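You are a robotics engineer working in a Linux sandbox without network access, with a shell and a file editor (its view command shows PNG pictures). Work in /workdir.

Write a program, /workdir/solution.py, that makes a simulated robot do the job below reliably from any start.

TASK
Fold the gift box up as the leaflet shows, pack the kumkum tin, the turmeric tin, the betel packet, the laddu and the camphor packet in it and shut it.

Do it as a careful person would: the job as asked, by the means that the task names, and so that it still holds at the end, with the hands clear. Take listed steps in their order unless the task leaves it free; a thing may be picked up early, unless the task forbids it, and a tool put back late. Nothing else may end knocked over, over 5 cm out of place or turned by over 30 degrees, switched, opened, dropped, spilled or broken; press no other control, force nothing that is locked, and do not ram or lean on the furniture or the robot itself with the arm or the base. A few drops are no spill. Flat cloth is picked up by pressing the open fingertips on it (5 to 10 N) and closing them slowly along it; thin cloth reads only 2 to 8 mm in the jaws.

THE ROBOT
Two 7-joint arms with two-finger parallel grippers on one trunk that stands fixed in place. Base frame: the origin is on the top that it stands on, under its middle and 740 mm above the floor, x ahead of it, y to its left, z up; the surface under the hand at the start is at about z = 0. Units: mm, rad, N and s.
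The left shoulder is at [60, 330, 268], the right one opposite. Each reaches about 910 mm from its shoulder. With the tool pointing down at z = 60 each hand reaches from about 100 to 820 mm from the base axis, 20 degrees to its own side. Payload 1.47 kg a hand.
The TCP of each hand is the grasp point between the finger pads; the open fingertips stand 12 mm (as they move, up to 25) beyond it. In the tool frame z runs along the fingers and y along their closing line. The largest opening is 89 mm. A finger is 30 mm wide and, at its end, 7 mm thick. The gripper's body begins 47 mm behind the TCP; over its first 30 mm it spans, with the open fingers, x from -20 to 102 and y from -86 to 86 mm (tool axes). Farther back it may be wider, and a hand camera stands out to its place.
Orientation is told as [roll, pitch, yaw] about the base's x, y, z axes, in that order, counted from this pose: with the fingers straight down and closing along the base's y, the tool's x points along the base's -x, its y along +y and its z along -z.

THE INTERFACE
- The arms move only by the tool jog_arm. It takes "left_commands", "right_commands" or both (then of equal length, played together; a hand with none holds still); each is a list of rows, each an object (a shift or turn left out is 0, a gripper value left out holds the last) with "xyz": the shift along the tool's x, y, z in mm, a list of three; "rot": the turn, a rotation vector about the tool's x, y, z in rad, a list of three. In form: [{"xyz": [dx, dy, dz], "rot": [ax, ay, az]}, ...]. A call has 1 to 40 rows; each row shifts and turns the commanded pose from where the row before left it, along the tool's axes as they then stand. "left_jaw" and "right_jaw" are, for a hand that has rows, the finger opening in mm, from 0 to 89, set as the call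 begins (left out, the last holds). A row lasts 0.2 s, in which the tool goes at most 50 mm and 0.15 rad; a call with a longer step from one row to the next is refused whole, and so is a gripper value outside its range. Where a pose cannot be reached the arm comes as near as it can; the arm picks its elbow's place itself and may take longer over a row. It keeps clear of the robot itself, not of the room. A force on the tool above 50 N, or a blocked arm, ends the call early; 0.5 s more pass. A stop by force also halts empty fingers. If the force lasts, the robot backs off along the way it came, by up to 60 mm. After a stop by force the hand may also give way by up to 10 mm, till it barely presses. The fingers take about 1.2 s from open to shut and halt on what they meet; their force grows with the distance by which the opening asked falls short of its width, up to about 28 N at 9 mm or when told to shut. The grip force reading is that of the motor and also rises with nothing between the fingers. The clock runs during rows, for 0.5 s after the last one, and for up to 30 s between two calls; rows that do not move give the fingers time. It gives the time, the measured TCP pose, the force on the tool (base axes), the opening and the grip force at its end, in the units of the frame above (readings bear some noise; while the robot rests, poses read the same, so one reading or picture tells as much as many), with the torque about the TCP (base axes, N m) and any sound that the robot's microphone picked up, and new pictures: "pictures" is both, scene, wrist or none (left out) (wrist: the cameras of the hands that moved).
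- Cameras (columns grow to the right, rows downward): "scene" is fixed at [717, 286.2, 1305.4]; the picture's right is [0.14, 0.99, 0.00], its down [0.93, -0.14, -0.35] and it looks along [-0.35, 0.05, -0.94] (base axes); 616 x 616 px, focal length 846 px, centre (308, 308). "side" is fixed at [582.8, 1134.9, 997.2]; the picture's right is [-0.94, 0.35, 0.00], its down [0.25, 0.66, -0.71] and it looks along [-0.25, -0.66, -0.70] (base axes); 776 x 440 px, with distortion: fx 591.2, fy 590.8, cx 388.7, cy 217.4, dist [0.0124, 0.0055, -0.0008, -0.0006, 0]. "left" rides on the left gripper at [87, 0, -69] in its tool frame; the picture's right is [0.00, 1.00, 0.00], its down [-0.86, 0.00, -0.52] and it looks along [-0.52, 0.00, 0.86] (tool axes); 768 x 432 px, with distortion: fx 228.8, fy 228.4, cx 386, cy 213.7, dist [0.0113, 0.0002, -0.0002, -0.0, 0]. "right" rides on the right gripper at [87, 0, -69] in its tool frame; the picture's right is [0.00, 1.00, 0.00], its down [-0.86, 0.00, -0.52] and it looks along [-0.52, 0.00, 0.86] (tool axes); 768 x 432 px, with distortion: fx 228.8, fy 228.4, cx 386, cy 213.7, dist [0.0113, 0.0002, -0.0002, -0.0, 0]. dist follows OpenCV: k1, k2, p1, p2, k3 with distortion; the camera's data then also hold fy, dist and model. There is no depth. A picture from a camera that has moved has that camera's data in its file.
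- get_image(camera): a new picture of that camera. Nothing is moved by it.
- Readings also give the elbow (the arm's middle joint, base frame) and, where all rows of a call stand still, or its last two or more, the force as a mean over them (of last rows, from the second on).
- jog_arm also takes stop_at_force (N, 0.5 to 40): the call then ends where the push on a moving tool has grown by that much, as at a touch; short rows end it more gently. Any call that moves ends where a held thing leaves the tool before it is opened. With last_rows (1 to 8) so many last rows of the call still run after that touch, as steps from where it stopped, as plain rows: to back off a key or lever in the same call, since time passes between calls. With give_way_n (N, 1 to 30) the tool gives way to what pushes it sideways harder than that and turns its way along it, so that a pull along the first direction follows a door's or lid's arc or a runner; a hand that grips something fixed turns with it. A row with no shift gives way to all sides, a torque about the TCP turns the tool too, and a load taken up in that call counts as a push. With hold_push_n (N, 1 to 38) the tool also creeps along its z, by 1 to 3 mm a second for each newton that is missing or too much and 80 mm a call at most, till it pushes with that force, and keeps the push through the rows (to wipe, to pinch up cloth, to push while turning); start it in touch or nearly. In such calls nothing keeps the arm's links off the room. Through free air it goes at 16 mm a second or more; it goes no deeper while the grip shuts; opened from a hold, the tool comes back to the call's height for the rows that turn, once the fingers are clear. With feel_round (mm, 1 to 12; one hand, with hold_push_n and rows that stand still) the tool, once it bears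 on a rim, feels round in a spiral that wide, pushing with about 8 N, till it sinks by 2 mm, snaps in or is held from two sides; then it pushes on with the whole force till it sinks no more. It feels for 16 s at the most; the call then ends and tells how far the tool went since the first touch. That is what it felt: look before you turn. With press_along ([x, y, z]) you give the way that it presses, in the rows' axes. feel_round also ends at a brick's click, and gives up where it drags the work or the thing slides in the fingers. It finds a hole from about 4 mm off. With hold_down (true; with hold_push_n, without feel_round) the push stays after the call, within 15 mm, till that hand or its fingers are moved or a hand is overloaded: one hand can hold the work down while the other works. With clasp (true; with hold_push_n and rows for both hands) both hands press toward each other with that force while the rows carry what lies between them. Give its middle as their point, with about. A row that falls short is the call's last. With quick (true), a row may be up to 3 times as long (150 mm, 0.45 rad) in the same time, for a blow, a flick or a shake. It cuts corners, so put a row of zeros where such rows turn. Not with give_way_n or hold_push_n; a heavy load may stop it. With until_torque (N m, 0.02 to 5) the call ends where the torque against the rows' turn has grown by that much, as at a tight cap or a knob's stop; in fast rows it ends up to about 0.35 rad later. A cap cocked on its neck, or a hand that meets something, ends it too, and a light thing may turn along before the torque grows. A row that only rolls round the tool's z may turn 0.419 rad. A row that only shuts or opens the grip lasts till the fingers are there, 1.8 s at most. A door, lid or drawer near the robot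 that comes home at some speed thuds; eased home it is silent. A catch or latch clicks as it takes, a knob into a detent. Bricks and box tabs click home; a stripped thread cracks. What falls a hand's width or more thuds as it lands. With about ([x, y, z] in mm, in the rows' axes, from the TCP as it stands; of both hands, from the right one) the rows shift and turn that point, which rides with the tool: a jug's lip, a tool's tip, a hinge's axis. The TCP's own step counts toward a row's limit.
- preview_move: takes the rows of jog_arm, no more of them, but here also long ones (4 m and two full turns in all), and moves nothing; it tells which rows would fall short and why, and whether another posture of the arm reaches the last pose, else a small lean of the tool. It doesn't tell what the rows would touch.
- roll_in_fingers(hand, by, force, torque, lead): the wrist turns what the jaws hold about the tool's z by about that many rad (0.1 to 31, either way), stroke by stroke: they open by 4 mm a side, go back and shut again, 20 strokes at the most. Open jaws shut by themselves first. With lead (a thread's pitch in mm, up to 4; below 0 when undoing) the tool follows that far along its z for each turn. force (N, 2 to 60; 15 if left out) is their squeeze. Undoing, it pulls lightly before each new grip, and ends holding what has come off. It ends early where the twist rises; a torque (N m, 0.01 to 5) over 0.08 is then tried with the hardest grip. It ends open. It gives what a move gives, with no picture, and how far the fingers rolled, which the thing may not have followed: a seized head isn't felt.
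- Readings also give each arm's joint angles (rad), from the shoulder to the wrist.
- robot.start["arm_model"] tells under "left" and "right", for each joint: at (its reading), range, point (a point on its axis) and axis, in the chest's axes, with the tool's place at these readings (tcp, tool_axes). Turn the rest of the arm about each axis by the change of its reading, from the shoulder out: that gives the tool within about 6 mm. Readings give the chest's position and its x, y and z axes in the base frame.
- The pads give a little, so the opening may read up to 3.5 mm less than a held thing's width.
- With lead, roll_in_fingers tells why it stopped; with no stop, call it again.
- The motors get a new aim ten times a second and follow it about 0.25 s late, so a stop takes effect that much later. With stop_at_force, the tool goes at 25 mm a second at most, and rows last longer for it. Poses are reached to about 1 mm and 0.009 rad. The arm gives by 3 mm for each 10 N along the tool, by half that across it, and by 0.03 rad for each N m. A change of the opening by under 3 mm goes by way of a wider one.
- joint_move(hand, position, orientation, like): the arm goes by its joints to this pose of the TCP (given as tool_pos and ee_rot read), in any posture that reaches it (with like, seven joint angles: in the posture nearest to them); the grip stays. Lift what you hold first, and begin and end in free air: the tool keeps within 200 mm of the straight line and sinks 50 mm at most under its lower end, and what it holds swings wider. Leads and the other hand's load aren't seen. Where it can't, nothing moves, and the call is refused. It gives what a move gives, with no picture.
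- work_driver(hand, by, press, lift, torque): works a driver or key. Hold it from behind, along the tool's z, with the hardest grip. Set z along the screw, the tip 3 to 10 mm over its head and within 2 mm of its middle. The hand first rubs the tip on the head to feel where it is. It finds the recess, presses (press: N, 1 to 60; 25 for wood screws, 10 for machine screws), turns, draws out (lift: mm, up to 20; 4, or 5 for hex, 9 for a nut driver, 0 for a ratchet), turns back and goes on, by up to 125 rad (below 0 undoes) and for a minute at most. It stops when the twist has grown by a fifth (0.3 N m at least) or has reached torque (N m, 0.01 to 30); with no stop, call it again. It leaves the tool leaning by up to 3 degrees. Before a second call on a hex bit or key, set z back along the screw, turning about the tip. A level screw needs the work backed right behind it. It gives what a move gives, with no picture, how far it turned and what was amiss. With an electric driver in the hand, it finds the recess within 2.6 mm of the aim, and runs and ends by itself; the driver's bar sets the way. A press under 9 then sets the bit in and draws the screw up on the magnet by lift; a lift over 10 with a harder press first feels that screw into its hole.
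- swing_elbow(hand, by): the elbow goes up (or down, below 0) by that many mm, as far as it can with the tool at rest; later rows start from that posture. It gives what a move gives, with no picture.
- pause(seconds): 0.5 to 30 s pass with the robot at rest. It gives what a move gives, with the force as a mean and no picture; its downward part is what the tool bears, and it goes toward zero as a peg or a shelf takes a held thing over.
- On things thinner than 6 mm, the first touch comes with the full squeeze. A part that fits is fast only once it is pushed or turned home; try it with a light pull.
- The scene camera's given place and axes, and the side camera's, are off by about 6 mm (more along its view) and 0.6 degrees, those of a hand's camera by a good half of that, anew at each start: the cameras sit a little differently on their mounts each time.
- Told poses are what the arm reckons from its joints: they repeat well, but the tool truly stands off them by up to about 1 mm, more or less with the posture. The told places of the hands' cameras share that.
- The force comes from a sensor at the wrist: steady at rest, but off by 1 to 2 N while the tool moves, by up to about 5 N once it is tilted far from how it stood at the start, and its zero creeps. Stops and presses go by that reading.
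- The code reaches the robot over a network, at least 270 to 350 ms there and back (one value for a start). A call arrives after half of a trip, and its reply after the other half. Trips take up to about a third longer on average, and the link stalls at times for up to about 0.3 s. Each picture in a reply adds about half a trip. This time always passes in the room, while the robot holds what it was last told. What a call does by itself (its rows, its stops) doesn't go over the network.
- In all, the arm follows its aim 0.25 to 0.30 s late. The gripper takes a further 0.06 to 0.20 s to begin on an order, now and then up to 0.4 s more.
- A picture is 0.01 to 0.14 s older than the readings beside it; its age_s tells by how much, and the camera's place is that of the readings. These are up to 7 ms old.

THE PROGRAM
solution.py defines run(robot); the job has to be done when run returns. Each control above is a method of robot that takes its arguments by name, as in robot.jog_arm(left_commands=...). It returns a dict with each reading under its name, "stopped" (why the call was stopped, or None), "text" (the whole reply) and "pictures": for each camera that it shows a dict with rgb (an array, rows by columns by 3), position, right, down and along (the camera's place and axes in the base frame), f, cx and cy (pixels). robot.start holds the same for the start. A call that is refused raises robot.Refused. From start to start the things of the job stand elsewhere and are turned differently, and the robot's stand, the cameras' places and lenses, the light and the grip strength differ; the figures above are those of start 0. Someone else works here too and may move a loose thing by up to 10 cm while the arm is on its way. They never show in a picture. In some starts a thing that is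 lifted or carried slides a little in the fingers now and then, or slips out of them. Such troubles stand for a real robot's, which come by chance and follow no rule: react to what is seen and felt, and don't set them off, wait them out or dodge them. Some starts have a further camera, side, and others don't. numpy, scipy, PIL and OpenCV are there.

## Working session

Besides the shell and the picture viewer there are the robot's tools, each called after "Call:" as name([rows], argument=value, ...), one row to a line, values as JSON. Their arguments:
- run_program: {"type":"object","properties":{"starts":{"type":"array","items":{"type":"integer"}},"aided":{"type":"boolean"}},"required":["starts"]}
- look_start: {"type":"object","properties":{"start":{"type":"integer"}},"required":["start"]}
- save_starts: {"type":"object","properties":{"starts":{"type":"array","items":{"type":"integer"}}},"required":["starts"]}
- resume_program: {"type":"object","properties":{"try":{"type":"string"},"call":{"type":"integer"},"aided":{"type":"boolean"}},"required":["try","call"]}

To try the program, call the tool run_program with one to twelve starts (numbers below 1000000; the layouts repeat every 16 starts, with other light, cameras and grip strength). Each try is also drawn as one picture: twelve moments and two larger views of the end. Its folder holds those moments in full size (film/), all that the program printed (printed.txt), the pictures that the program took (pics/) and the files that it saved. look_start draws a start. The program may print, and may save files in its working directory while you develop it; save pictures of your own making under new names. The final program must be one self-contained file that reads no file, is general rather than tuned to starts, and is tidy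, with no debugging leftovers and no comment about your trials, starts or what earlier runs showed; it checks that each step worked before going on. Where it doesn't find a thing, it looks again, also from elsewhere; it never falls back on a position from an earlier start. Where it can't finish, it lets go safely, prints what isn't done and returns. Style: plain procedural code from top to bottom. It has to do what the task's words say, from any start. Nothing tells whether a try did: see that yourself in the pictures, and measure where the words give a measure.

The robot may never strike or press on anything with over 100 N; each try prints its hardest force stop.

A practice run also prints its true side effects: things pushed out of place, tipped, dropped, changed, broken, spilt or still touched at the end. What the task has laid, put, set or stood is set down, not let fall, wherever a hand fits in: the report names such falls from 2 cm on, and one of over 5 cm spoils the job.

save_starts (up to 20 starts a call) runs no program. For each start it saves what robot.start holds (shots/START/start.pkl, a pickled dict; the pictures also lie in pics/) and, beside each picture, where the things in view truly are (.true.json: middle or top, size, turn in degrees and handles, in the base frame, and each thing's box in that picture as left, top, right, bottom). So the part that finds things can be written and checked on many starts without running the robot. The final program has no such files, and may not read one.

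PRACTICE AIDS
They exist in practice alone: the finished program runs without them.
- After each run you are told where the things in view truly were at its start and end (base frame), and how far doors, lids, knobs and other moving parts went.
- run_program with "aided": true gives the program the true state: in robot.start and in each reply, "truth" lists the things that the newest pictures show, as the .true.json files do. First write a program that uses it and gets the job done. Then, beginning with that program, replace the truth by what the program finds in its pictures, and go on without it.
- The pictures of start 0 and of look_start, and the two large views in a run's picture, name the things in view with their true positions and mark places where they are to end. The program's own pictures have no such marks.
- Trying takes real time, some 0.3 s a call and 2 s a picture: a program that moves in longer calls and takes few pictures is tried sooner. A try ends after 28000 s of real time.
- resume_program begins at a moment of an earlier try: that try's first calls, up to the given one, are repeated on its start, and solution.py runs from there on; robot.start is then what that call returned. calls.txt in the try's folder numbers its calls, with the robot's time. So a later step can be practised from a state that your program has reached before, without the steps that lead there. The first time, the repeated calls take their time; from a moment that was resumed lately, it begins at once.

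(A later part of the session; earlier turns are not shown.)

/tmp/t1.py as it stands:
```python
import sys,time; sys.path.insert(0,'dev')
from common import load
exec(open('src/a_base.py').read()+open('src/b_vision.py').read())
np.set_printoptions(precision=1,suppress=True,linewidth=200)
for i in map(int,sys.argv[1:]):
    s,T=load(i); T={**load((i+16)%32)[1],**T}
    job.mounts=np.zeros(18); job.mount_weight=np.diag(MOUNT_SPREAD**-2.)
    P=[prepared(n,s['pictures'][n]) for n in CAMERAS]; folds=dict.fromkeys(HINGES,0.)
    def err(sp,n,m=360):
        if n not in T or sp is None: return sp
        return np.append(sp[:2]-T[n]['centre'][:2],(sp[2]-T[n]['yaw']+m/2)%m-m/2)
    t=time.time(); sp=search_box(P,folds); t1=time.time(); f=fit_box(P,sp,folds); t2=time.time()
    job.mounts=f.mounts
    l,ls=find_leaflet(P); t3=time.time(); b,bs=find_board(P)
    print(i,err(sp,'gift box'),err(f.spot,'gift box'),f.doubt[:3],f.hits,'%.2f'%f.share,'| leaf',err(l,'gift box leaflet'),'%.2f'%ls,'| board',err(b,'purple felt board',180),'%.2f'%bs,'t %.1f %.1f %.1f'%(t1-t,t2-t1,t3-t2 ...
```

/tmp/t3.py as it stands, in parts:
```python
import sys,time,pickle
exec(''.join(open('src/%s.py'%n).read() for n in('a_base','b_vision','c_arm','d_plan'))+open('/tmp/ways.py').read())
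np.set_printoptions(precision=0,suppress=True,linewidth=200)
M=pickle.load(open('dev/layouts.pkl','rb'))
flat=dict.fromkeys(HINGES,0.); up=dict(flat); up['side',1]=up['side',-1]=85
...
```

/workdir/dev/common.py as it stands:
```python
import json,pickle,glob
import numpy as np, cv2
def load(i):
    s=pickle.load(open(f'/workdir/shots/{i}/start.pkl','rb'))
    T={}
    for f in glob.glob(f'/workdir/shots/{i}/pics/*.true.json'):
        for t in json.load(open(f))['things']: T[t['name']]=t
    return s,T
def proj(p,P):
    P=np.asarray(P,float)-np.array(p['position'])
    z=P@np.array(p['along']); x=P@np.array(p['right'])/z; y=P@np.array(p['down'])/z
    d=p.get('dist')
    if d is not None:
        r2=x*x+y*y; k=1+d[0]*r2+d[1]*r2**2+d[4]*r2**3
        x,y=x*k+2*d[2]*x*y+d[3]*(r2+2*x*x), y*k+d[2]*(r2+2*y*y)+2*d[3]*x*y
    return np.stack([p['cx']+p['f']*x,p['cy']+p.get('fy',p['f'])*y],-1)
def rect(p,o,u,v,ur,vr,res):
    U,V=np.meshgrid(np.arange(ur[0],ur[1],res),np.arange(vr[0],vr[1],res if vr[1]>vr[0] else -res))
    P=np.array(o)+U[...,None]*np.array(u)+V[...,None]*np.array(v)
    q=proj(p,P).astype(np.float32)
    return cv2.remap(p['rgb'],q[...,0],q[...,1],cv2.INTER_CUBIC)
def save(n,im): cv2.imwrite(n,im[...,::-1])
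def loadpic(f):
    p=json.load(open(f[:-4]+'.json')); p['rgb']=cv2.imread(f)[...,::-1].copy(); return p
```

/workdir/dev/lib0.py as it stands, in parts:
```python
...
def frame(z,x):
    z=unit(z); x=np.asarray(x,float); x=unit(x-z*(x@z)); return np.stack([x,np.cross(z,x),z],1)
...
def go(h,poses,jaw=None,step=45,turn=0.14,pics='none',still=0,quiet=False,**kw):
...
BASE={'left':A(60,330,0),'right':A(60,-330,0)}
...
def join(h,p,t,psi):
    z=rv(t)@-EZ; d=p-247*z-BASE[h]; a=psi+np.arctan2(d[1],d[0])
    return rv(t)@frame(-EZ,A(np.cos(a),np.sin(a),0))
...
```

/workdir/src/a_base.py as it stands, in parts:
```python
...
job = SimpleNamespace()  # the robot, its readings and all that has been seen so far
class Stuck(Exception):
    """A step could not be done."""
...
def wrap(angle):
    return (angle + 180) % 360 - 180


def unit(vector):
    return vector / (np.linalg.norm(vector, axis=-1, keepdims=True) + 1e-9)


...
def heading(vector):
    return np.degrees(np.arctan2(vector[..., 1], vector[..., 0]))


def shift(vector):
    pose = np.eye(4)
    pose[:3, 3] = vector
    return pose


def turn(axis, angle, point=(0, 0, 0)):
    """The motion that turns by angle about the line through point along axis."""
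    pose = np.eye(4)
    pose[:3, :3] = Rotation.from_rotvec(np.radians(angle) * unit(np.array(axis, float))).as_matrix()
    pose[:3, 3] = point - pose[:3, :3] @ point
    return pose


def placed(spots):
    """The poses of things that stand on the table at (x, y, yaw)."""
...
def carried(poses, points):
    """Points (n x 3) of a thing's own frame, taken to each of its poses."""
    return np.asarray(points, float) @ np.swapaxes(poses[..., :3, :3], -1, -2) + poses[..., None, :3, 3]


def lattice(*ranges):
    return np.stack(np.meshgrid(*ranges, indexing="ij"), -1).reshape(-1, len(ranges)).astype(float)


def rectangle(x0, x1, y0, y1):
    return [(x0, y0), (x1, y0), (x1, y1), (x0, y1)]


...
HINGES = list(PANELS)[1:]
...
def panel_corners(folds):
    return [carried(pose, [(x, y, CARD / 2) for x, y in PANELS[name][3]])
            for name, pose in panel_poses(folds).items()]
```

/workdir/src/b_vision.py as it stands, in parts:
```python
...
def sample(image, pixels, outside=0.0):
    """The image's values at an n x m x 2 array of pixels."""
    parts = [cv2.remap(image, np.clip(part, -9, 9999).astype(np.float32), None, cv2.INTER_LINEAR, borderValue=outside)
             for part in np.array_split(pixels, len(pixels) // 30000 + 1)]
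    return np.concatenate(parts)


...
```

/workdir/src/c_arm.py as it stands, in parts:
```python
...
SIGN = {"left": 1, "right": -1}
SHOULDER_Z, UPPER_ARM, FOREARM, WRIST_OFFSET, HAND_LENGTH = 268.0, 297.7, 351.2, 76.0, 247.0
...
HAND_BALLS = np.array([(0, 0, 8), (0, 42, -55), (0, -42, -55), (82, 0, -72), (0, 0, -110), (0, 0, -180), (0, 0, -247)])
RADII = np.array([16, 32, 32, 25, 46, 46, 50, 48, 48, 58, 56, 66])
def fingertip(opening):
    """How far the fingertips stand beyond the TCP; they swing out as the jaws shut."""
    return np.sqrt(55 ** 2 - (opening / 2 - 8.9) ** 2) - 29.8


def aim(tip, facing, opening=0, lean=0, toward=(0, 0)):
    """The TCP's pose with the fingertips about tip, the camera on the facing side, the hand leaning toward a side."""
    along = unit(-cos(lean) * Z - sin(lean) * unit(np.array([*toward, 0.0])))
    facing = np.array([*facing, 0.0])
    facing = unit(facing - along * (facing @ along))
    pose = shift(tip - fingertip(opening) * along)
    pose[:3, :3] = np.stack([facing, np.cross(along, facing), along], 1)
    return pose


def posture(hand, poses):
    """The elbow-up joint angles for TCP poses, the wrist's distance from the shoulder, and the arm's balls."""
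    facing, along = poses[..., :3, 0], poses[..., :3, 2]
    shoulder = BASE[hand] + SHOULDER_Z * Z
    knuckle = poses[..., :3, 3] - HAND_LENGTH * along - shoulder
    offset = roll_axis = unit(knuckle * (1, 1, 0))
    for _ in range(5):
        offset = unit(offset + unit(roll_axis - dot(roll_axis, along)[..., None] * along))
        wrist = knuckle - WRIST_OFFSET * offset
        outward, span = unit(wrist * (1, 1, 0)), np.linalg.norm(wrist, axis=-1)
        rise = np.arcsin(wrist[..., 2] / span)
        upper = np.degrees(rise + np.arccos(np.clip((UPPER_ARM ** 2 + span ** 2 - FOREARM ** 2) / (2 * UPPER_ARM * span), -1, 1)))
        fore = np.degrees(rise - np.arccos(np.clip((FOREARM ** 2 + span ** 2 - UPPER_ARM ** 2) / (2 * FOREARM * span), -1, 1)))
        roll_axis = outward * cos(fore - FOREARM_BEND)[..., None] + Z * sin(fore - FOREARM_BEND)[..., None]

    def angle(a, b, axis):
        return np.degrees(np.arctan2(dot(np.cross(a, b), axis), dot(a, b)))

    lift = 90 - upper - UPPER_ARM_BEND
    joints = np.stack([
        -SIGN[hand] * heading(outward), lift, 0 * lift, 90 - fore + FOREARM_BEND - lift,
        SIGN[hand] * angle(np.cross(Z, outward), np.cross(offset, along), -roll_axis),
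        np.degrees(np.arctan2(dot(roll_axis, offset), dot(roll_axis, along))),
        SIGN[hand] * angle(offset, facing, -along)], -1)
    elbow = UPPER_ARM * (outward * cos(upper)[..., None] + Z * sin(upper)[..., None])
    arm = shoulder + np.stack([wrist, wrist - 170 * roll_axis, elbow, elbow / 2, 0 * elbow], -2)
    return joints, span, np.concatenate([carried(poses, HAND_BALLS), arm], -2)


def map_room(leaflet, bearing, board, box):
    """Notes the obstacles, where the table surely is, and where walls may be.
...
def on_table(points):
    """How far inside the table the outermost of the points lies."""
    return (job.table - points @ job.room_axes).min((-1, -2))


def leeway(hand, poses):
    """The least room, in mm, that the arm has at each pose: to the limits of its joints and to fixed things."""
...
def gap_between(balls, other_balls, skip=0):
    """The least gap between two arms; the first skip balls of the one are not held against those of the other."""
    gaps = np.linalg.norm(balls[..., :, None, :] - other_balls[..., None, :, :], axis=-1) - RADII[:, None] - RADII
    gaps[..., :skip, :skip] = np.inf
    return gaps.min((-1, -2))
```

```bash
cd /workdir; mkdir -p dev2; cp /tmp/ways.py /tmp/t1.py /tmp/t3.py /tmp/t4.py dev2/; cat > dev2/draw.py <<'E'
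def canvas(S=0.3):
    im=np.full((int(1400*S),int(2000*S),3),255,np.uint8)
    def px(p): p=np.asarray(p,float); return np.int32(np.stack([(1000-p[...,1])*S,(950-p[...,0])*S],-1))
    for b,r in ((BASE['left'],65),(BASE['right'],65),(np.zeros(3),55)): cv2.circle(im,tuple(px(b).tolist()),int(r*S),(80,80,80),-1)
    cv2.polylines(im,[px(job.leaflet_rim)],1,(255,0,0)); cv2.fillPoly(im,[px(job.board_rim)],(200,100,200))
    f=carried(job.leaflet,[(-210,-96,0),(210,-96,0)]); cv2.line(im,*map(tuple,px(f).tolist()),(255,0,0),2)
    for ext,col in ((job.table,(0,160,0)),(job.walls,(0,0,200))):
        A=job.room_axes; c=[A[:,i]*ext[i]+A[:,(i+1)%4]*ext[(i+1)%4] for i in range(4)]
        cv2.polylines(im,[px(np.array(c))],1,col)
    def box(spot,folds,col,fill=False):
        for p in panel_corners(folds):
            q=px(carried(placed(spot),p))
            cv2.fillPoly(im,[q],col) if fill else cv2.polylines(im,[q],1,col)
    return im,px,box
E
cat > /tmp/d1.py <<'E'
import pickle
exec(''.join(open('src/%s.py'%n).read() for n in('a_base','b_vision','c_arm','d_plan'))+open('dev2/draw.py').read())
M=pickle.load(open('dev/layouts.pkl','rb')); ims=[]
for i in range(16):
    m=M[i]; map_room(m['leaflet'],m['bearing'],m['board'],m['box']); im,px,box=canvas(0.2); box(m['box'],dict.fromkeys(HINGES,0.),(0,170,220)); cv2.putText(im,str(i),(5,20),0,0.7,(0,0,0),2); ims.append(im)
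cv2.imwrite('/tmp/lay.png',np.vstack([np.hstack(ims[k:k+4]) for k in range(0,16,4)]))
E
python3 /tmp/d1.py
```

```text
(no output)
```

View /tmp/lay.png

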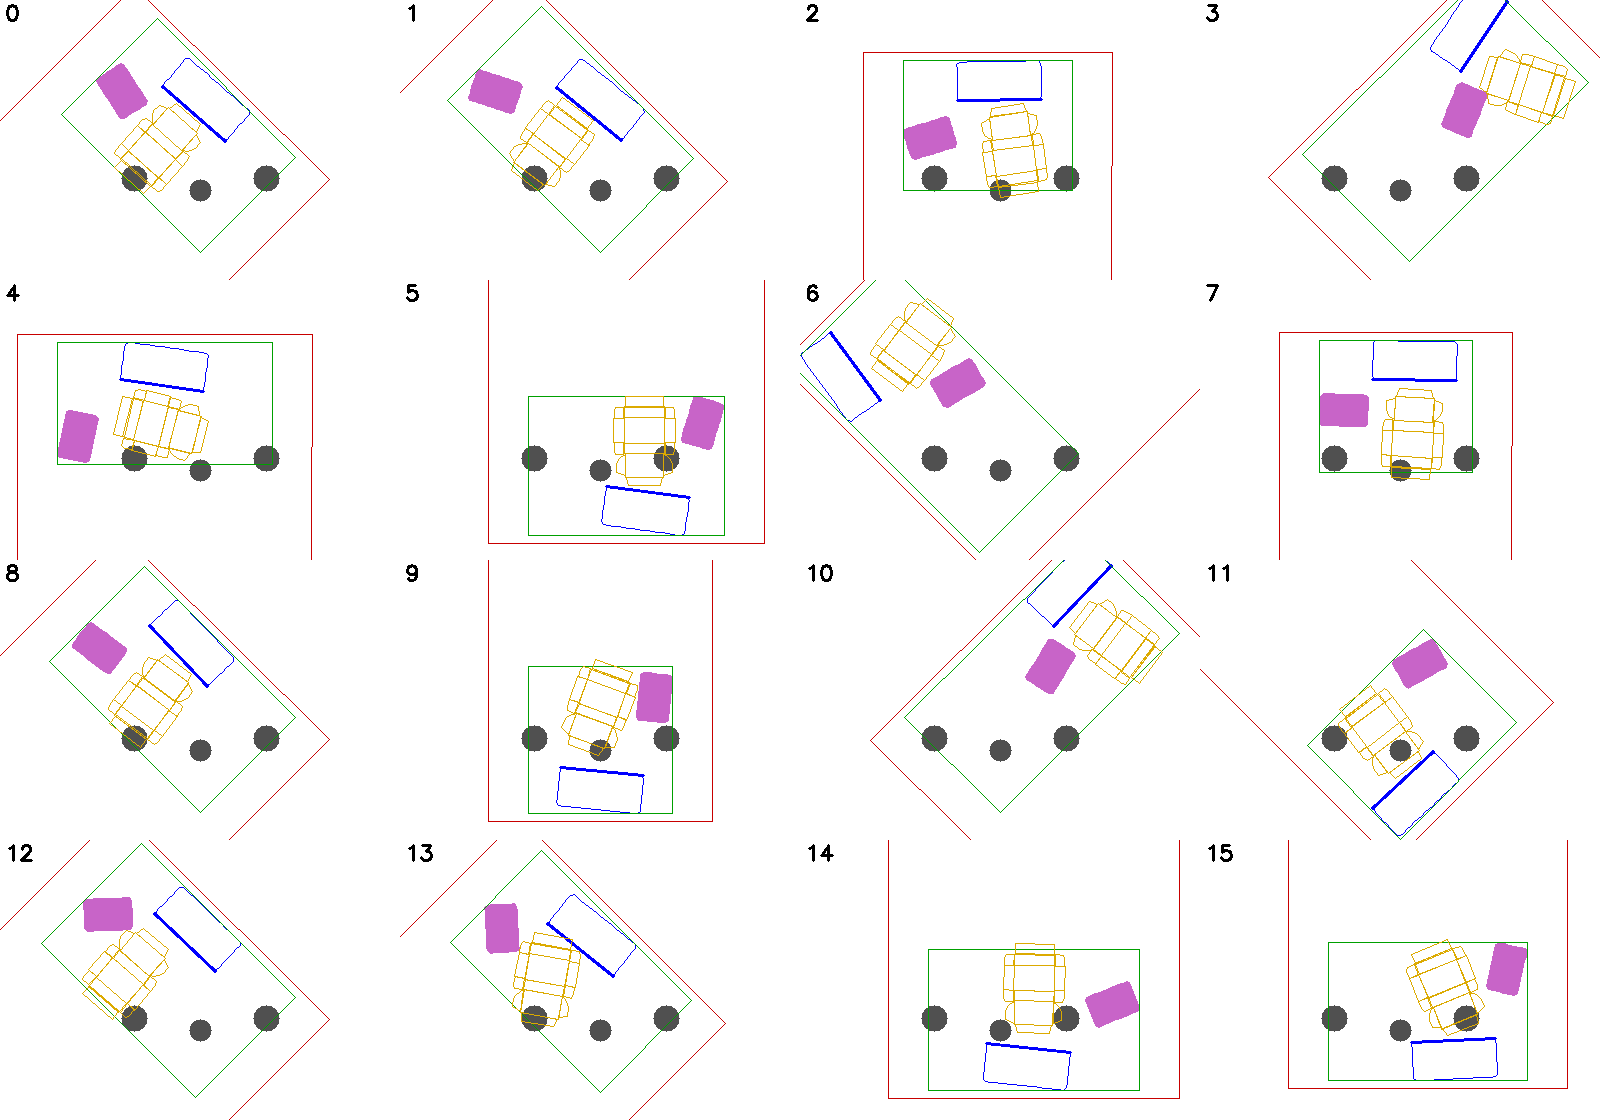

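```bash
cd /workdir; cat dev/e52.py | head -30; python3 - <<'E'
import re
s=open('src/c_arm.py').read()
old=s[s.index('def aim('):s.index('def posture(')]
new='''def aim(tip, facing, opening=0, lean=0, toward=(0, 0), flank=0):
    """The TCP's pose with the middle of the fingertips at tip and the camera on the facing side.

    The hand leans toward a side. With flank, the point that far to that side of the middle is at tip instead.
    """
    toward, facing = unit(np.array([*toward, 0.0])), np.array([*facing, 0.0])
    along = unit(-cos(lean) * Z - sin(lean) * toward)
    facing = unit(facing - along * (facing @ along))
    pose = shift(tip - fingertip(opening) * along - flank * (cos(lean) * toward - sin(lean) * Z))
    pose[:3, :3] = np.stack([facing, np.cross(along, facing), along], 1)
    return pose


'''
s=s.replace(old,new)
open('src/c_arm.py','w').write(s)
E
cat > src/d_move.py <<'E'
# ---------------------------------------------------------------- moving the hands

UPRIGHT = np.diag([-1.0, 1.0, -1.0])
STILL = {"xyz": [0, 0, 0]}
PARKING_HEIGHT = 330


def reading(hand, what):
    return np.array(job.readings[f"{hand}_{what}"], float)


def measured(hand):
    pose = shift(reading(hand, "tool_pos"))
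    pose[:3, :3] = Rotation.from_euler("xyz", reading(hand, "ee_rot")).as_matrix() @ UPRIGHT
    return pose


def difference(start, end):
    """The shift and the rotation vector (rad) from one pose to another, in the first one's axes."""
    step = np.linalg.inv(start) @ end
    return step[:3, 3], Rotation.from_matrix(step[:3, :3]).as_rotvec()


def subdivided(start, poses, pace):
    """The poses with so many between them that no row is longer than pace."""
    path = [start]
    for end in poses:
        start = path[-1]
        offset, rotation = difference(start, end)
        count = int(max(np.linalg.norm(offset) / pace, np.linalg.norm(rotation) / 0.148)) + 1
        path += [start @ shift(offset * k / count) @ turn(rotation, np.degrees(np.linalg.norm(rotation)) * k / count)
                 for k in range(1, count + 1)]
    return path[1:]


def jog(hand, poses, jaw=None, pace=45, rest=0, holding=False, **options):
    """Moves a hand through poses and lets it rest for some rows. With holding, a slip is a failure."""
    path = subdivided(job.aims[hand], poses, pace)
    path += (path[-1:] or [job.aims[hand]]) * rest
    if jaw is not None:
        options[f"{hand}_jaw"] = float(np.clip(jaw, 0, 89))
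    reply = None
    while path:
        part, path = path[:40], path[40:]
        steps = [difference(a, b) for a, b in zip([job.aims[hand]] + part, part)]
        options[f"{hand}_commands"] = [{"xyz": offset.tolist(), "rot": rotation.tolist()} for offset, rotation in steps]
        reply = job.robot.jog_arm(**options)
        job.readings.update(reply)
        job.aims[hand], here, stop = part[-1], measured(hand), reply["stopped"]
        lag = np.linalg.norm(here[:3, 3] - part[-1][:3, 3])
        if not stop and lag < 7 + 0.8 * np.linalg.norm(reading(hand, "contact_force")):
            continue
        job.aims[hand] = here
        if stop and "as much as was asked" in stop:
            break
        if holding or not stop or "held thing left" not in stop:
            raise Stuck(f"the {hand} hand stopped short: {stop or 'out of reach'}")
        nearest = np.argmin([np.abs((pose - here)[:3] * (100, 100, 100, 1)).sum() for pose in part])
        path = subdivided(here, part[nearest + 1:] + path, pace)
    return reply


def work(hand, poses, **options):
    """Jogs through poses that are given in the box frame."""
    return jog(hand, [placed(job.spot) @ pose for pose in poses], **options)


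def in_box(hand):
    """The hand's measured pose in the box frame."""
    return np.linalg.inv(placed(job.spot)) @ measured(hand)


def touch_down(hand, depth, force=3):
    """Lowers the hand slowly till it touches something, and tells whether it did."""
    return bool(jog(hand, [shift(-depth * Z) @ job.aims[hand]], pace=1.2, stop_at_force=force)["stopped"])


def raised(pose, height):
    """The pose lifted, if need be, till the whole hand is above this height."""
    lowest = (carried(pose, HAND_BALLS)[:, 2] - RADII[:len(HAND_BALLS)]).min()
    return shift(Z * max(height - lowest, 0)) @ pose


def rise(hand, jaw=None, height=None):
    """Takes the hand straight up, by default well above the box."""
    jog(hand, [raised(job.aims[hand], height or travel_height())], jaw=jaw)


def travel_height():
    return 60 + max(50, *(panel[:, 2].max() for panel in panel_corners(job.folds)))


def polar(hand, pose):
    """A pose as the arm takes it: the wrist's radius, bearing and height, the hand's tilt, and its roll."""
    along = pose[:3, 2]
    tilt = unit(np.cross(-Z, along)) * np.degrees(np.arccos(min(-along[2], 1)))
    wrist = pose[:3, 3] - HAND_LENGTH * along - BASE[hand]
    roll = heading(turn(tilt, -np.linalg.norm(tilt))[:3, :3] @ pose[:3, 0]) - heading(wrist)
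    return np.array([np.hypot(*wrist[:2]), heading(wrist), wrist[2], *tilt[:2], wrap(roll)])


def unpolar(hand, values):
    radius, bearing, height, *tilt, roll = values
    pose = turn((*tilt, 0), np.hypot(*tilt)) @ turn(Z, bearing + roll) @ turn(X, 180)
    return shift(BASE[hand] + (radius * cos(bearing), radius * sin(bearing), height)) @ pose @ shift(HAND_LENGTH * Z)


def sweep(hand, start, end, count=12):
    """The poses that the hand goes through when the arm swings from one pose to another."""
    return np.array([unpolar(hand, values) for values in np.linspace(polar(hand, start), polar(hand, end), count + 1)[1:]])


def swing(hand, pose):
    """Takes the hand to a pose by the arm's joints, elbow up; where that is refused, by rows."""
    start = job.aims[hand]
    for end in sweep(hand, start, pose, int(abs(polar(hand, pose)[1] - polar(hand, start)[1]) / 75) + 1):
        try:
            reply = job.robot.joint_move(
                hand=hand, position=end[:3, 3].tolist(), like=np.radians(posture(hand, end)[0]).tolist(),
                orientation=Rotation.from_matrix(end[:3, :3] @ UPRIGHT).as_euler("xyz").tolist())
        except job.robot.Refused:
            jog(hand, sweep(hand, job.aims[hand], end))
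            continue
        job.readings.update(reply)
        job.aims[hand] = measured(hand) if reply["stopped"] else end
        if reply["stopped"]:
            raise Stuck(f"the {hand} arm stopped on its way: {reply['stopped']}")


def passage(hand, end, heed_other=True):
    """The poses to swing by on the way to a pose, going higher or nearer where needed, and all poses passed."""
    start = raised(job.aims[hand], travel_height())
    other = posture(OTHER[hand], job.aims[OTHER[hand]])[2]
    best = (-np.inf,)
    for height, radius in ((0, 0), (0, 330), (200, 0), (200, 330), (300, 0), (300, 330), (380, 300)):
        stops = [start, raised(start, height), raised(end, height), end]
        if radius:
            middle = (polar(hand, stops[1]) + polar(hand, stops[2])) / 2
            stops.insert(2, unpolar(hand, (radius, *middle[1:])))
        path = np.concatenate([sweep(hand, a, b) for a, b in zip(stops, stops[1:])])
        room = leeway(hand, path)
        if heed_other:
            room = np.minimum(room, gap_between(posture(hand, path)[2], other))
        lack = min(room.min() - min(20, room[0], room[-1]) + 3, 0)
        best = max(best, (lack, [b for a, b in zip(stops, stops[1:]) if not np.allclose(a, b, atol=0.01)], path), key=lambda b: b[0])
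        if lack == 0:
            break
    return best[1:]


def travel(hand, pose, jaw=None):
    """Takes the hand up and over to the place above a pose."""
    if jaw is not None or job.aims[hand][2, 3] < raised(job.aims[hand], travel_height())[2, 3] - 1:
        rise(hand, jaw)
    for stop in passage(hand, raised(pose, travel_height()))[0]:
        swing(hand, stop)


def make_room(hand, poses):
    """Parks the other hand, if it is low or near where this one is about to go."""
    idle = OTHER[hand]
    path = passage(hand, raised(poses[0], travel_height()), heed_other=False)[1]
    busy = posture(hand, np.concatenate([path[::2], poses]))[2]
    now = polar(idle, job.aims[idle])
    places = [(radius, bearing * SIGN[idle], PARKING_HEIGHT + HAND_LENGTH, 0, 0, np.clip(now[5], -130, 130))
              for radius in (250, 330) for bearing in range(-30, 121, 15)]
    places = np.array([job.aims[idle]] + [unpolar(idle, place) for place in places])
    gaps = gap_between(posture(idle, places)[2][:, None], busy).min(1)
    if gaps[0] > 70 and places[0, 2, 3] > PARKING_HEIGHT - 40:
        return
    effort = np.linalg.norm(places[:, :3, 3] - places[0, :3, 3], axis=1)
    merit = 3 * np.minimum(gaps, 160) + 10 * np.minimum(leeway(idle, places), 35) - 0.3 * effort
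    travel(idle, places[1 + merit[1:].argmax()])


E
git -C /workdir status >/dev/null 2>&1 || echo nogit; mv src/d_plan.py src/e_plan.py
```

```text
def pass1(H,L,N,deficit,beta):
    h=H.h; w0=86; inset=w0-L-4; l0=-np.degrees(2.0/w0); ax=np.cross(H.u,EZ)
    print('---',H.name,N,deficit,beta)
    p,R=H.P(-inset-7,8,l0,w0); k=p+tip(w0)*R[:,2]+15*R[:,0]*(-1)
    side=np.sign(np.cross(R[:,2],R[:,0])@R[:,1])
    p,R=about((p,R),k,R[:,1],-beta)
    if R[2,0]<-1e-3: p,R=about((p,R),k,R[:,1],2*beta)
    travel(h,p,R,jaw=w0,quiet=True,z=100)
    kw=dict(hold_push_n=N)
    def pa(): return dict(press_along=(S[h][1].T@-EZ).tolist(),**kw)
    go(h,[],still=8,quiet=True,**pa()); H.rep('press')
    go(h,[],jaw=w0-4-deficit,still=6,quiet=True,**pa()); H.rep('pinch')
    m,M=meas(h); w=H.w(); n=M[:,1]*np.sign(M[:,1]@H.u); o=m+tip(w)*M[:,2]-(w/2+7)*n-15*M[:,0]
    for k in range(8):
        p0=meas(h); S[h]=p0
        H.do('tilt',[about(p0,o,ax,8 if k==0 else 2.5)],turn=0.05,still=1,**pa())
        if S['r'][h+'_gripper_force']<3 or S['r'][h+'_contact_force'][2]<N/2: break
    go(h,[(meas(h)[0]+EZ*30,meas(h)[1])],jaw=89,pics='wrist',quiet=True)
    print('RESULT',S['T']['gift box '+H.name]['now'])
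    go(h,[(S[h][0]+EZ*60,S[h][1])],quiet=True)
def run(robot):
    init(robot)
    V=[(16,5,40),(11,4,0),(16,5,0),(11,4,40)]
    for j,(pt,out,name,L) in enumerate((((101.6,0),(1,0),'right side',51.4),((-101.6,0),(-1,0),'left side',51.4),((97,190),(1,0),'right lid wing',43),((-97,190),(-1,0),'left lid wing',43))):
        pass1(hinge('left',pt,out,name),L,*V[j])
nogit
```

```bash
cd /workdir; cat > src/e_plan.py <<'E'
# ---------------------------------------------------------------- where the box can be worked on

BOTH = (1, -1)
CELL = np.array([15, 15, 7.5])
ENOUGH, ROOMY, TOO_TIGHT = 15, 40, -15  # leeways
REGRIP, CARRY_HEIGHT = 500, 260  # a new grip is worth 500 mm of sliding
POSTS, POST_RADII = np.array([*BASE.values(), (0, 0, 0)]), np.array([65, 65, 55])
FLOOR_RESTS = rectangle(-70, 70, -55, 70)


def way(hand, poses, other_poses=None, rests=(), lifts=None, dislike=0, **choices):
    """One way to do a step.

    It has the hand's key poses in the box frame, the other hand's at the same moments, points that need table
    under them, and the area (x0, x1, y0, y1) in which card is lifted.
    """
    keys = {hand: np.array(poses)}
    if other_poses is not None:
        keys[OTHER[hand]] = np.array(other_poses)
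    return SimpleNamespace(hand=hand, keys=keys, rests=[(x, y, 0) for x, y in [*FLOOR_RESTS, *rests]],
                           lifts=lifts, dislike=dislike, **choices)


def way_leeway(choice, spots):
    """The least room that a way has, with the box at each of the spots."""
    boxes = placed(spots)
    least = on_table(carried(boxes, choice.rests)) + 30
    if choice.lifts:
        posts = carried(np.linalg.inv(boxes), POSTS)[..., :2]
        gaps = np.linalg.norm(posts - np.clip(posts, choice.lifts[::2], choice.lifts[1::2]), axis=-1) - POST_RADII
        least = np.minimum(least, 2 * gaps.min(1) + ENOUGH)
    for keys in zip(*choice.keys.values()):
        live = np.flatnonzero(least > -60)
        poses = {hand: boxes[live] @ key for hand, key in zip(choice.keys, keys)}
        rooms = [np.minimum(leeway(hand, pose), above_board(pose) + ENOUGH) for hand, pose in poses.items()]
        if len(poses) == 2:
            rooms.append(gap_between(*[posture(hand, pose)[2] for hand, pose in poses.items()], skip=len(HAND_BALLS)))
        least[live] = np.min([least[live], *rooms], 0)
    return least - choice.dislike


def above_board(poses):
    """The gap between a hand and the board with what stands on it."""
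    balls = np.abs(carried(np.linalg.inv(job.board) @ poses, HAND_BALLS))
    return ((balls - (72, 112, 35)).max(-1) - RADII[:len(HAND_BALLS)]).min(-1)


def best_way(ways):
    """The way that suits the box's spot best, the one nearer to where the hands are if there is room, and its leeway."""
    rooms = np.array([way_leeway(choice, job.spot[None])[0] for choice in ways])
    effort = [np.abs(polar(choice.hand, placed(job.spot) @ choice.keys[choice.hand][0])
                     - polar(choice.hand, job.aims[choice.hand])) @ (1, 5, 1, 1, 1, 1) / 100 + choice.dislike for choice in ways]
    best = np.argmax(np.minimum(rooms, ROOMY) - effort)
    return ways[best], rooms[best]


def box_gaps(spots):
    """At each spot: the box's gap to what would stop it, to the board, and from its flat parts to the robot's posts."""
    poses = placed(spots)

    def gaps(panels, points):
        mask = np.zeros((500, 500), np.uint8)
        for panel in panels:
            cv2.fillPoly(mask, [np.int32(panel[:, :2] / 2 + 250.5)], 1)
        shape = 2 * (cv2.distanceTransform(1 - mask, cv2.DIST_L2, 5) - cv2.distanceTransform(mask, cv2.DIST_L2, 5))
        return sample(shape, (points[:, :2] - poses[:, None, :2, 3]) @ poses[:, :2, :2] / 2 + 250, 300.0)

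    panels = panel_corners(job.folds)
    standing = panels[:1] + [panel for panel in panels if panel[:, 2].max() > 15]
    firm = np.minimum(gaps(panels, job.leaflet_rim).min(1), (gaps(standing, POSTS) - POST_RADII).min(1))
    return firm, gaps(panels, job.board_rim).min(1), (gaps(panels, POSTS) - POST_RADII).min(1)


def open_cells(lift):
    """A grid of spots about the box's own: the spots it can pass, their places in the grid, and the box's gaps there."""
    ranges = [np.arange(-int((job.spot[0] - 40) / CELL[0]), (820 - job.spot[0]) / CELL[0]),
              np.arange(-int((job.spot[1] + 850) / CELL[1]), (850 - job.spot[1]) / CELL[1]), np.arange(360 / CELL[2])]
    cells = lattice(*ranges)
    spots = job.spot + cells * CELL
    support = on_table(carried(placed(spots), [(x, y, 0) for x, y in FLOOR_RESTS]))
    cells, spots = [values[support >= min(-10, *support[~cells.any(1)] - 1)] for values in (cells, spots)]
    firm, board, posts = box_gaps(spots)
    here = ~cells.any(1)
    off_board = board >= min(6, *board[here] - 2)
    keep = (firm >= min(6, *firm[here] - 2)) & (off_board | (lift > 0))
    return spots[keep], np.int32(cells[keep]), off_board[keep], np.minimum(firm, board)[keep], posts[keep]


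def plan_move(ways, later, grips, lift):
    """Plans moves to a spot that suits one of the ways and, if it can, the later steps too.

    Gives the first move's grip, the spots that it passes, and the leeway at the end of all moves.
    The graph has a layer of spots for the box at rest and one for each grip.
    """
    spots, cells, off_board, gap, posts = open_cells(lift)
    count, start = len(spots), np.flatnonzero(~cells.any(1))[0]
    cells = cells - cells.min(0) + (1, 1, 0)
    grid = np.full((*(cells.max(0)[:2] + 2), round(360 / CELL[2])), -1)
    grid[tuple(cells.T)] = np.arange(count)
    toll = 1 + np.clip(25 - gap, 0, 25) / 4 + np.clip(10 - posts, 0, 30) / 10
    steps = [(1, 0, 0), (0, 1, 0), (1, 1, 0), (1, -1, 0), (0, 0, 1), (1, 0, 1), (-1, 0, 1), (0, 1, 1), (0, -1, 1)]
    edges = []
    for layer, grip in enumerate(grips, 1):
        pose = grip.keys[grip.hand][-1]
        room = np.min([leeway(grip.hand, shift(Z * z) @ placed(spots) @ pose) for z in {0, lift}], 0)
        usable, cost = np.append(room > 5, False), toll + np.clip(25 - room, 0, 25) / 8
        ends = np.flatnonzero(usable[:-1] & off_board)
        edges.append((ends, layer * count + ends, np.full(len(ends), REGRIP / 2 + grip.dislike)))
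        for step in steps if grip.turns else steps[:4]:
            beside = grid[tuple(((cells + step) % grid.shape).T)]
            pairs = np.flatnonzero(usable[:-1] & usable[beside])
            edges.append((layer * count + pairs, layer * count + beside[pairs], CELL[0] * np.linalg.norm(step) * cost[pairs]))
    tails, heads, lengths = map(np.concatenate, zip(*edges))
    graph = coo_matrix((lengths, (tails, heads)), ((len(grips) + 1) * count,) * 2).tocsr()
    effort, before = dijkstra(graph, directed=False, indices=start, return_predecessors=True)

    goals = np.argsort(effort[:count])[:np.isfinite(effort[:count]).sum()]
    goals = np.concatenate([goals[:2000], goals[2000::len(goals) // 5000 + 1]])
    room = np.max([way_leeway(choice, spots[goals]) for choice in ways], 0)
    score = effort[goals] + 60 * np.maximum(ROOMY - room, 0) + 150 * (toll[goals] - 1)
    shortlist = np.argsort(score)[:3000]
    for step in later:
        later_room = np.max([way_leeway(choice, spots[goals[shortlist]]) for choice in step], 0)
        score[shortlist] += 25 * np.clip(ENOUGH + 15 - later_room, 0, 30)
    best = shortlist[score[shortlist].argmin()]
    nodes = [goals[best]]
    while nodes[-1] != start:
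        nodes.append(before[nodes[-1]])
    if len(nodes) == 1:
        return None, None, room[best]
    layers, route = np.divmod(nodes[-2::-1], count)
    route = spots[route[:np.argmin(layers)]]
    route[:, 2] = np.unwrap(route[:, 2], period=360)
    route[1:-1] = (route[:-2] + route[1:-1] + route[2:]) / 3
    return grips[layers[0] - 1], route, room[best]


E
python3 -c "import numpy,scipy,cv2,sys;print(numpy.__version__,scipy.__version__,cv2.__version__,sys.version)"
cat > src/g_fold.py <<'E'
# ---------------------------------------------------------------- taking hold of the box and moving it

def on_side(s, y, facing, out, z, opening=CARD, lean=0, flank=0):
    """A pose at side s, so far out from its hinge, the hand leaning over the floor."""
    return aim((s * (SIDE_X + out), y, z), (0, facing), opening, lean, (-s, 0), flank)


def on_front(x, facing, out=-3.5, z=20, opening=10, lean=0, flank=0):
    """A pose at the front wall, so far out from its hinge, the hand leaning over the floor."""
    return aim((x, -WALL_Y - out, z), (facing, 0), opening, lean, (0, 1), flank)


def pinch(hand, poses, what, least=0.5, most=7, pace=5, rest=3):
    """Shuts the jaws while going through poses, and checks that they hold what they should."""
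    work(hand, poses, jaw=0, pace=pace, rest=rest)
    if not least < reading(hand, "grip_width") < most:
        jog(hand, [], rest=3)
    if not least < reading(hand, "grip_width") < most:
        raise Stuck(f"the {hand} hand missed {what}")


def let_go(hand, opening=40):
    jog(hand, [], jaw=opening, rest=2)
    rise(hand)


def pinch_side(hand, s, y, facing, z=18):
    """Takes a side deep between the fingers, which stands it upright."""
    reach = WALL_H * cos(job.folds["side", s])
    opening, low = max(reach + 30, 42), np.interp(reach, (10, 45), (z, 9))
    work(hand, [raised(on_side(s, y, facing, reach / 2 + 2, 0), 75)], jaw=opening)
    work(hand, [on_side(s, y, facing, reach / 2 + 2, low, opening)], pace=30)
    pinch(hand, [on_side(s, y, facing, 0, low + 1), on_side(s, y, facing, 0, z)], "a side")
    job.folds["side", s] = max(job.folds["side", s], 50)


def pinch_front(hand, x, facing, out=-3.5, opening=40):
    """Takes the finished front wall between the fingers, which also draws the box under them."""
    work(hand, [raised(on_front(x, facing, out), 75)], jaw=opening)
    work(hand, [on_front(x, facing, out)], pace=30)
    pinch(hand, [on_front(x, facing)], "the front wall", 6, 13, pace=3)


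def press_down(hand, pose, force):
    """Sets the fingertips down at a pose and leaves them pressing with about that force."""
    work(hand, [raised(pose, 75), shift(6 * Z) @ pose])
    if not touch_down(hand, 14):
        raise Stuck(f"the {hand} hand found nothing to press on")
    for _ in range(6):
        lack = force - reading(hand, "contact_force")[2]
        if lack < 3:
            return
        jog(hand, [shift(-Z * min(6, lack / 3)) @ job.aims[hand]], pace=2, rest=1)
    raise Stuck(f"the {hand} hand could not press firmly")


def box_grips():
    """The ways to take hold of the box as it now is; the flat blank can only be drawn along under the fingertips."""
    grips = []
    for hand in HANDS:
        for facing in BOTH:
            grips += [way(hand, [on_side(s, y, facing, 0, 18)], at="side", s=s, y=y, facing=facing, turns=True, dislike=abs(y))
                      for s in BOTH for y in (0,) if job.folds["side", s] > 15]
            if job.folds["inner"] > 45:
                grips.append(way(hand, [on_front(0, facing)], at="front", facing=facing, turns=True))
    return grips or [way(hand, [aim((0, 0, CARD), facing)], at="floor", turns=False)
                     for hand in HANDS for facing in ((1, 0), (-1, 0), (0, 1), (0, -1))]


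def move_box(grip, route, lift):
    """Takes the box by a grip and slides it along the route, or carries it at a height."""
    hand = grip.hand
    if grip.at == "side":
        pinch_side(hand, grip.s, grip.y, grip.facing)
    elif grip.at == "front":
        pinch_front(hand, 0, grip.facing)
    else:
        jog(hand, [], jaw=0, rest=1)
        press_down(hand, grip.keys[hand][0], 12)
    hold = np.linalg.inv(placed(job.spot)) @ job.aims[hand]
    path = [shift(lift * Z) @ placed(spot) @ hold for spot in (job.spot, *route[1:])]
    jog(hand, [*path, placed(route[-1]) @ hold], pace=25, holding=grip.at != "floor")
    job.spot = route[-1]
    let_go(hand, 0 if grip.at == "floor" else 36)
    look(hand)


def approach(choice):
    """Brings a way's hand above the box for a close look, and tells whether the box is where it was."""
    keys, before = placed(job.spot) @ choice.keys[choice.hand], job.spot
    make_room(choice.hand, keys)
    travel(choice.hand, keys[0])
    if choice.hand in job.untried_cameras:
        try_camera(choice.hand)
    look(choice.hand)
    return np.linalg.norm(job.spot[:2] - before[:2]) < 15 and abs(wrap(job.spot[2] - before[2])) < 5


def prepare(ways, later=()):
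    """Moves the box till one of the ways has room, and gives that way with its hand above the box."""
    for _ in range(10):
        choice, room = best_way(ways)
        grip = None
        if room < ENOUGH:
            grips, lift = box_grips(), 0
            grip, route, reached = plan_move(ways, later, grips, lift)
            if reached < 0 and job.folds["inner"] < 45 and grips[0].at == "side":
                carry = plan_move(ways, later, grips, CARRY_HEIGHT)
                if carry[2] > reached + 10:
                    (grip, route, reached), lift = carry, CARRY_HEIGHT
        if grip:
            if approach(grip):
                move_box(grip, route, lift)
        elif room < TOO_TIGHT:
            break
        elif approach(choice):
            return choice
    raise Stuck("there is no room to work on the box")


# ---------------------------------------------------------------- the sides and their ears

def lift_ways(sides):
    return [way(hand, [on_side(s, y, facing, 12, 0, 89), on_side(s, y, facing, 60, 0), on_side(s, y, facing, 13, 12, 80, 16),
                       on_side(s, y, facing, 25, 38, 12, 40), on_side(s, y, facing, 0, 110)],
                rests=[(s * 150, y)], lifts=(*sorted((s * 100, s * 153)), -118, 118), dislike=abs(y) / 5, s=s, y=y, facing=facing)
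            for hand in HANDS for s in sides for facing in BOTH for y in (0, 25, -25)]


def lift_side(choice):
    """Works a flat side off the table.

    One finger holds the floor while the other catches the side's edge and prises it up a little. Then the
    fingers close over the side, which rises between them, and bend it up.
    """
    hand, s = choice.hand, choice.s

    def at(out, z, opening, lean=0, flank=0):
        return on_side(s, choice.y, choice.facing, out, z, opening, lean, flank)

    def heel(out, z, opening, lean):
        return at(WALL_H + 5 - 96 + out, z + level, opening, lean, opening / 2 + 7)

    level = 0
    work(hand, [raised(heel(0, 0, 89, 0), 75)], jaw=89)
    work(hand, [heel(0, 9, 89, 0)])
    if not touch_down(hand, 14):
        raise Stuck("the fingers found no card under them")
    level = np.clip(in_box(hand)[2, 3] - heel(0, 2, 89, 0)[2, 3], -3, 3)
    for _ in range(3):
        for _ in range(2):
            work(hand, [heel(0, 5, 89, 0), heel(0, -5, 89, 0.3)], pace=10, rest=1)
            work(hand, [heel(0, -5, 84, 0.3)], jaw=73, rest=2)
            work(hand, [heel(k / 2, -6, 81 - k, 4 * k) for k in range(1, 5)], rest=4)
            work(hand, [heel(2, 10, 89, 12), heel(0, 14, 89, 0)], jaw=89, rest=1)
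        middle, opening = WALL_H / 2 - 3, WALL_H + 10
        work(hand, [at(middle, 18, opening, 3)], jaw=opening, rest=1)
        work(hand, [at(middle, level - 5, opening)], pace=12)
        work(hand, [at(middle, level - 3, 52)], jaw=0, rest=2)
        work(hand, [at(middle, level + 0.3 * WALL_H, 12)], pace=5)
        gap = reading(hand, "grip_width")
        if 4 < gap < 30:
            break
        work(hand, [heel(0, 25, 89, 0)], jaw=89, rest=4)
    else:
        raise Stuck("a side would not come off the table")
    tips, slope = carried(in_box(hand), [Z * fingertip(gap)])[0], 0.3
    for _ in range(20):
        slope = np.arcsin(np.clip((tips[2] + gap * np.tan(slope) - CARD) / WALL_H, 0, 0.8))
    hinge = (tips[0] + s * (gap / 2 - WALL_H * np.cos(slope)), 0, CARD / 2)
    hold = np.linalg.inv(placed(job.spot)) @ job.aims[hand]
    work(hand, [turn(-s * Y, angle, hinge) @ hold for angle in range(8, 41, 8)], rest=3)
    jog(hand, [], jaw=70, rest=2)
    work(hand, [at(20, 60, 70, 10), raised(at(20, 0, 70), travel_height())])
    look(hand, doubt={("side", s): range(0, 61, 6)})
    if job.folds["side", s] < 15:
        raise Stuck("a side fell flat again")


def crease_path(s, facing):
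    return [turn(-s * Y, angle, (s * SIDE_X, 0, CARD / 2)) @ on_side(s, 0, facing, 0, 18) for angle in np.linspace(0, 55, 8)]


def crease_ways(sides):
    return [way(hand, crease_path(s, facing)[::7] + [on_side(s, 0, facing, 20, 10)], s=s, facing=facing)
            for hand in HANDS for s in sides for facing in BOTH]


def crease_side(choice):
    """Bends a side well past upright, so that it stays standing."""
    hand, s, path = choice.hand, choice.s, crease_path(choice.s, choice.facing)
    pinch_side(hand, s, 0, choice.facing)
    work(hand, path[1:], rest=20, holding=True)
    work(hand, path[-2::-1])
    let_go(hand)
    look(hand, doubt={("side", s): range(24, 97, 6)})
    if job.folds["side", s] < 72:
        raise Stuck("a side does not stand up")


def ear_path(s, t, facing, angles):
    hinge = (s * SIDE_X, t * 61, 0)
    return [turn(Z, s * t * angle, hinge) @ on_side(s, t * 97, facing, 0, 27) for angle in angles]


def ear_ways(ears):
    return [way(hand, ear_path(s, t, facing, (0, 30, 60, 90, 125, 155)), s=s, t=t, facing=facing)
            for hand in HANDS for _, s, t in ears for facing in BOTH]


def fold_ear(choice):
    """Rolls an ear in and well past square, bearing down a little so that the box does not spin with it."""
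    hand, s, t = choice.hand, choice.s, choice.t
    hinge, start = (s * SIDE_X, t * 61, 0), ear_path(s, t, choice.facing, [0])[0]
    beside = shift(X * s * 5) @ start
    work(hand, [raised(beside, 75)], jaw=40)
    work(hand, [beside], pace=30)
    pinch(hand, [start], "an ear")
    work(hand, [turn(t * X, 2, hinge) @ pose for pose in ear_path(s, t, choice.facing, np.linspace(0, 155, 20))], rest=15, holding=True)
    work(hand, ear_path(s, t, choice.facing, np.linspace(148, 90, 8)))
    let_go(hand, 30)
    box = placed(job.spot) @ turn(Z, s * t * 7, hinge)
    job.spot = np.array([*box[:2, 3], heading(box[:3, 0])])
    look(hand, doubt={("ear", s, t): (0, 30, 83)})
    if job.folds["ear", s, t] < 60:
        raise Stuck("an ear did not stay in")


E
```

```text
2.3.5 1.16.1 4.12.0 3.13.15 (main, Aug  5 2026, 12:25:43) [GCC 15.3.0]
```

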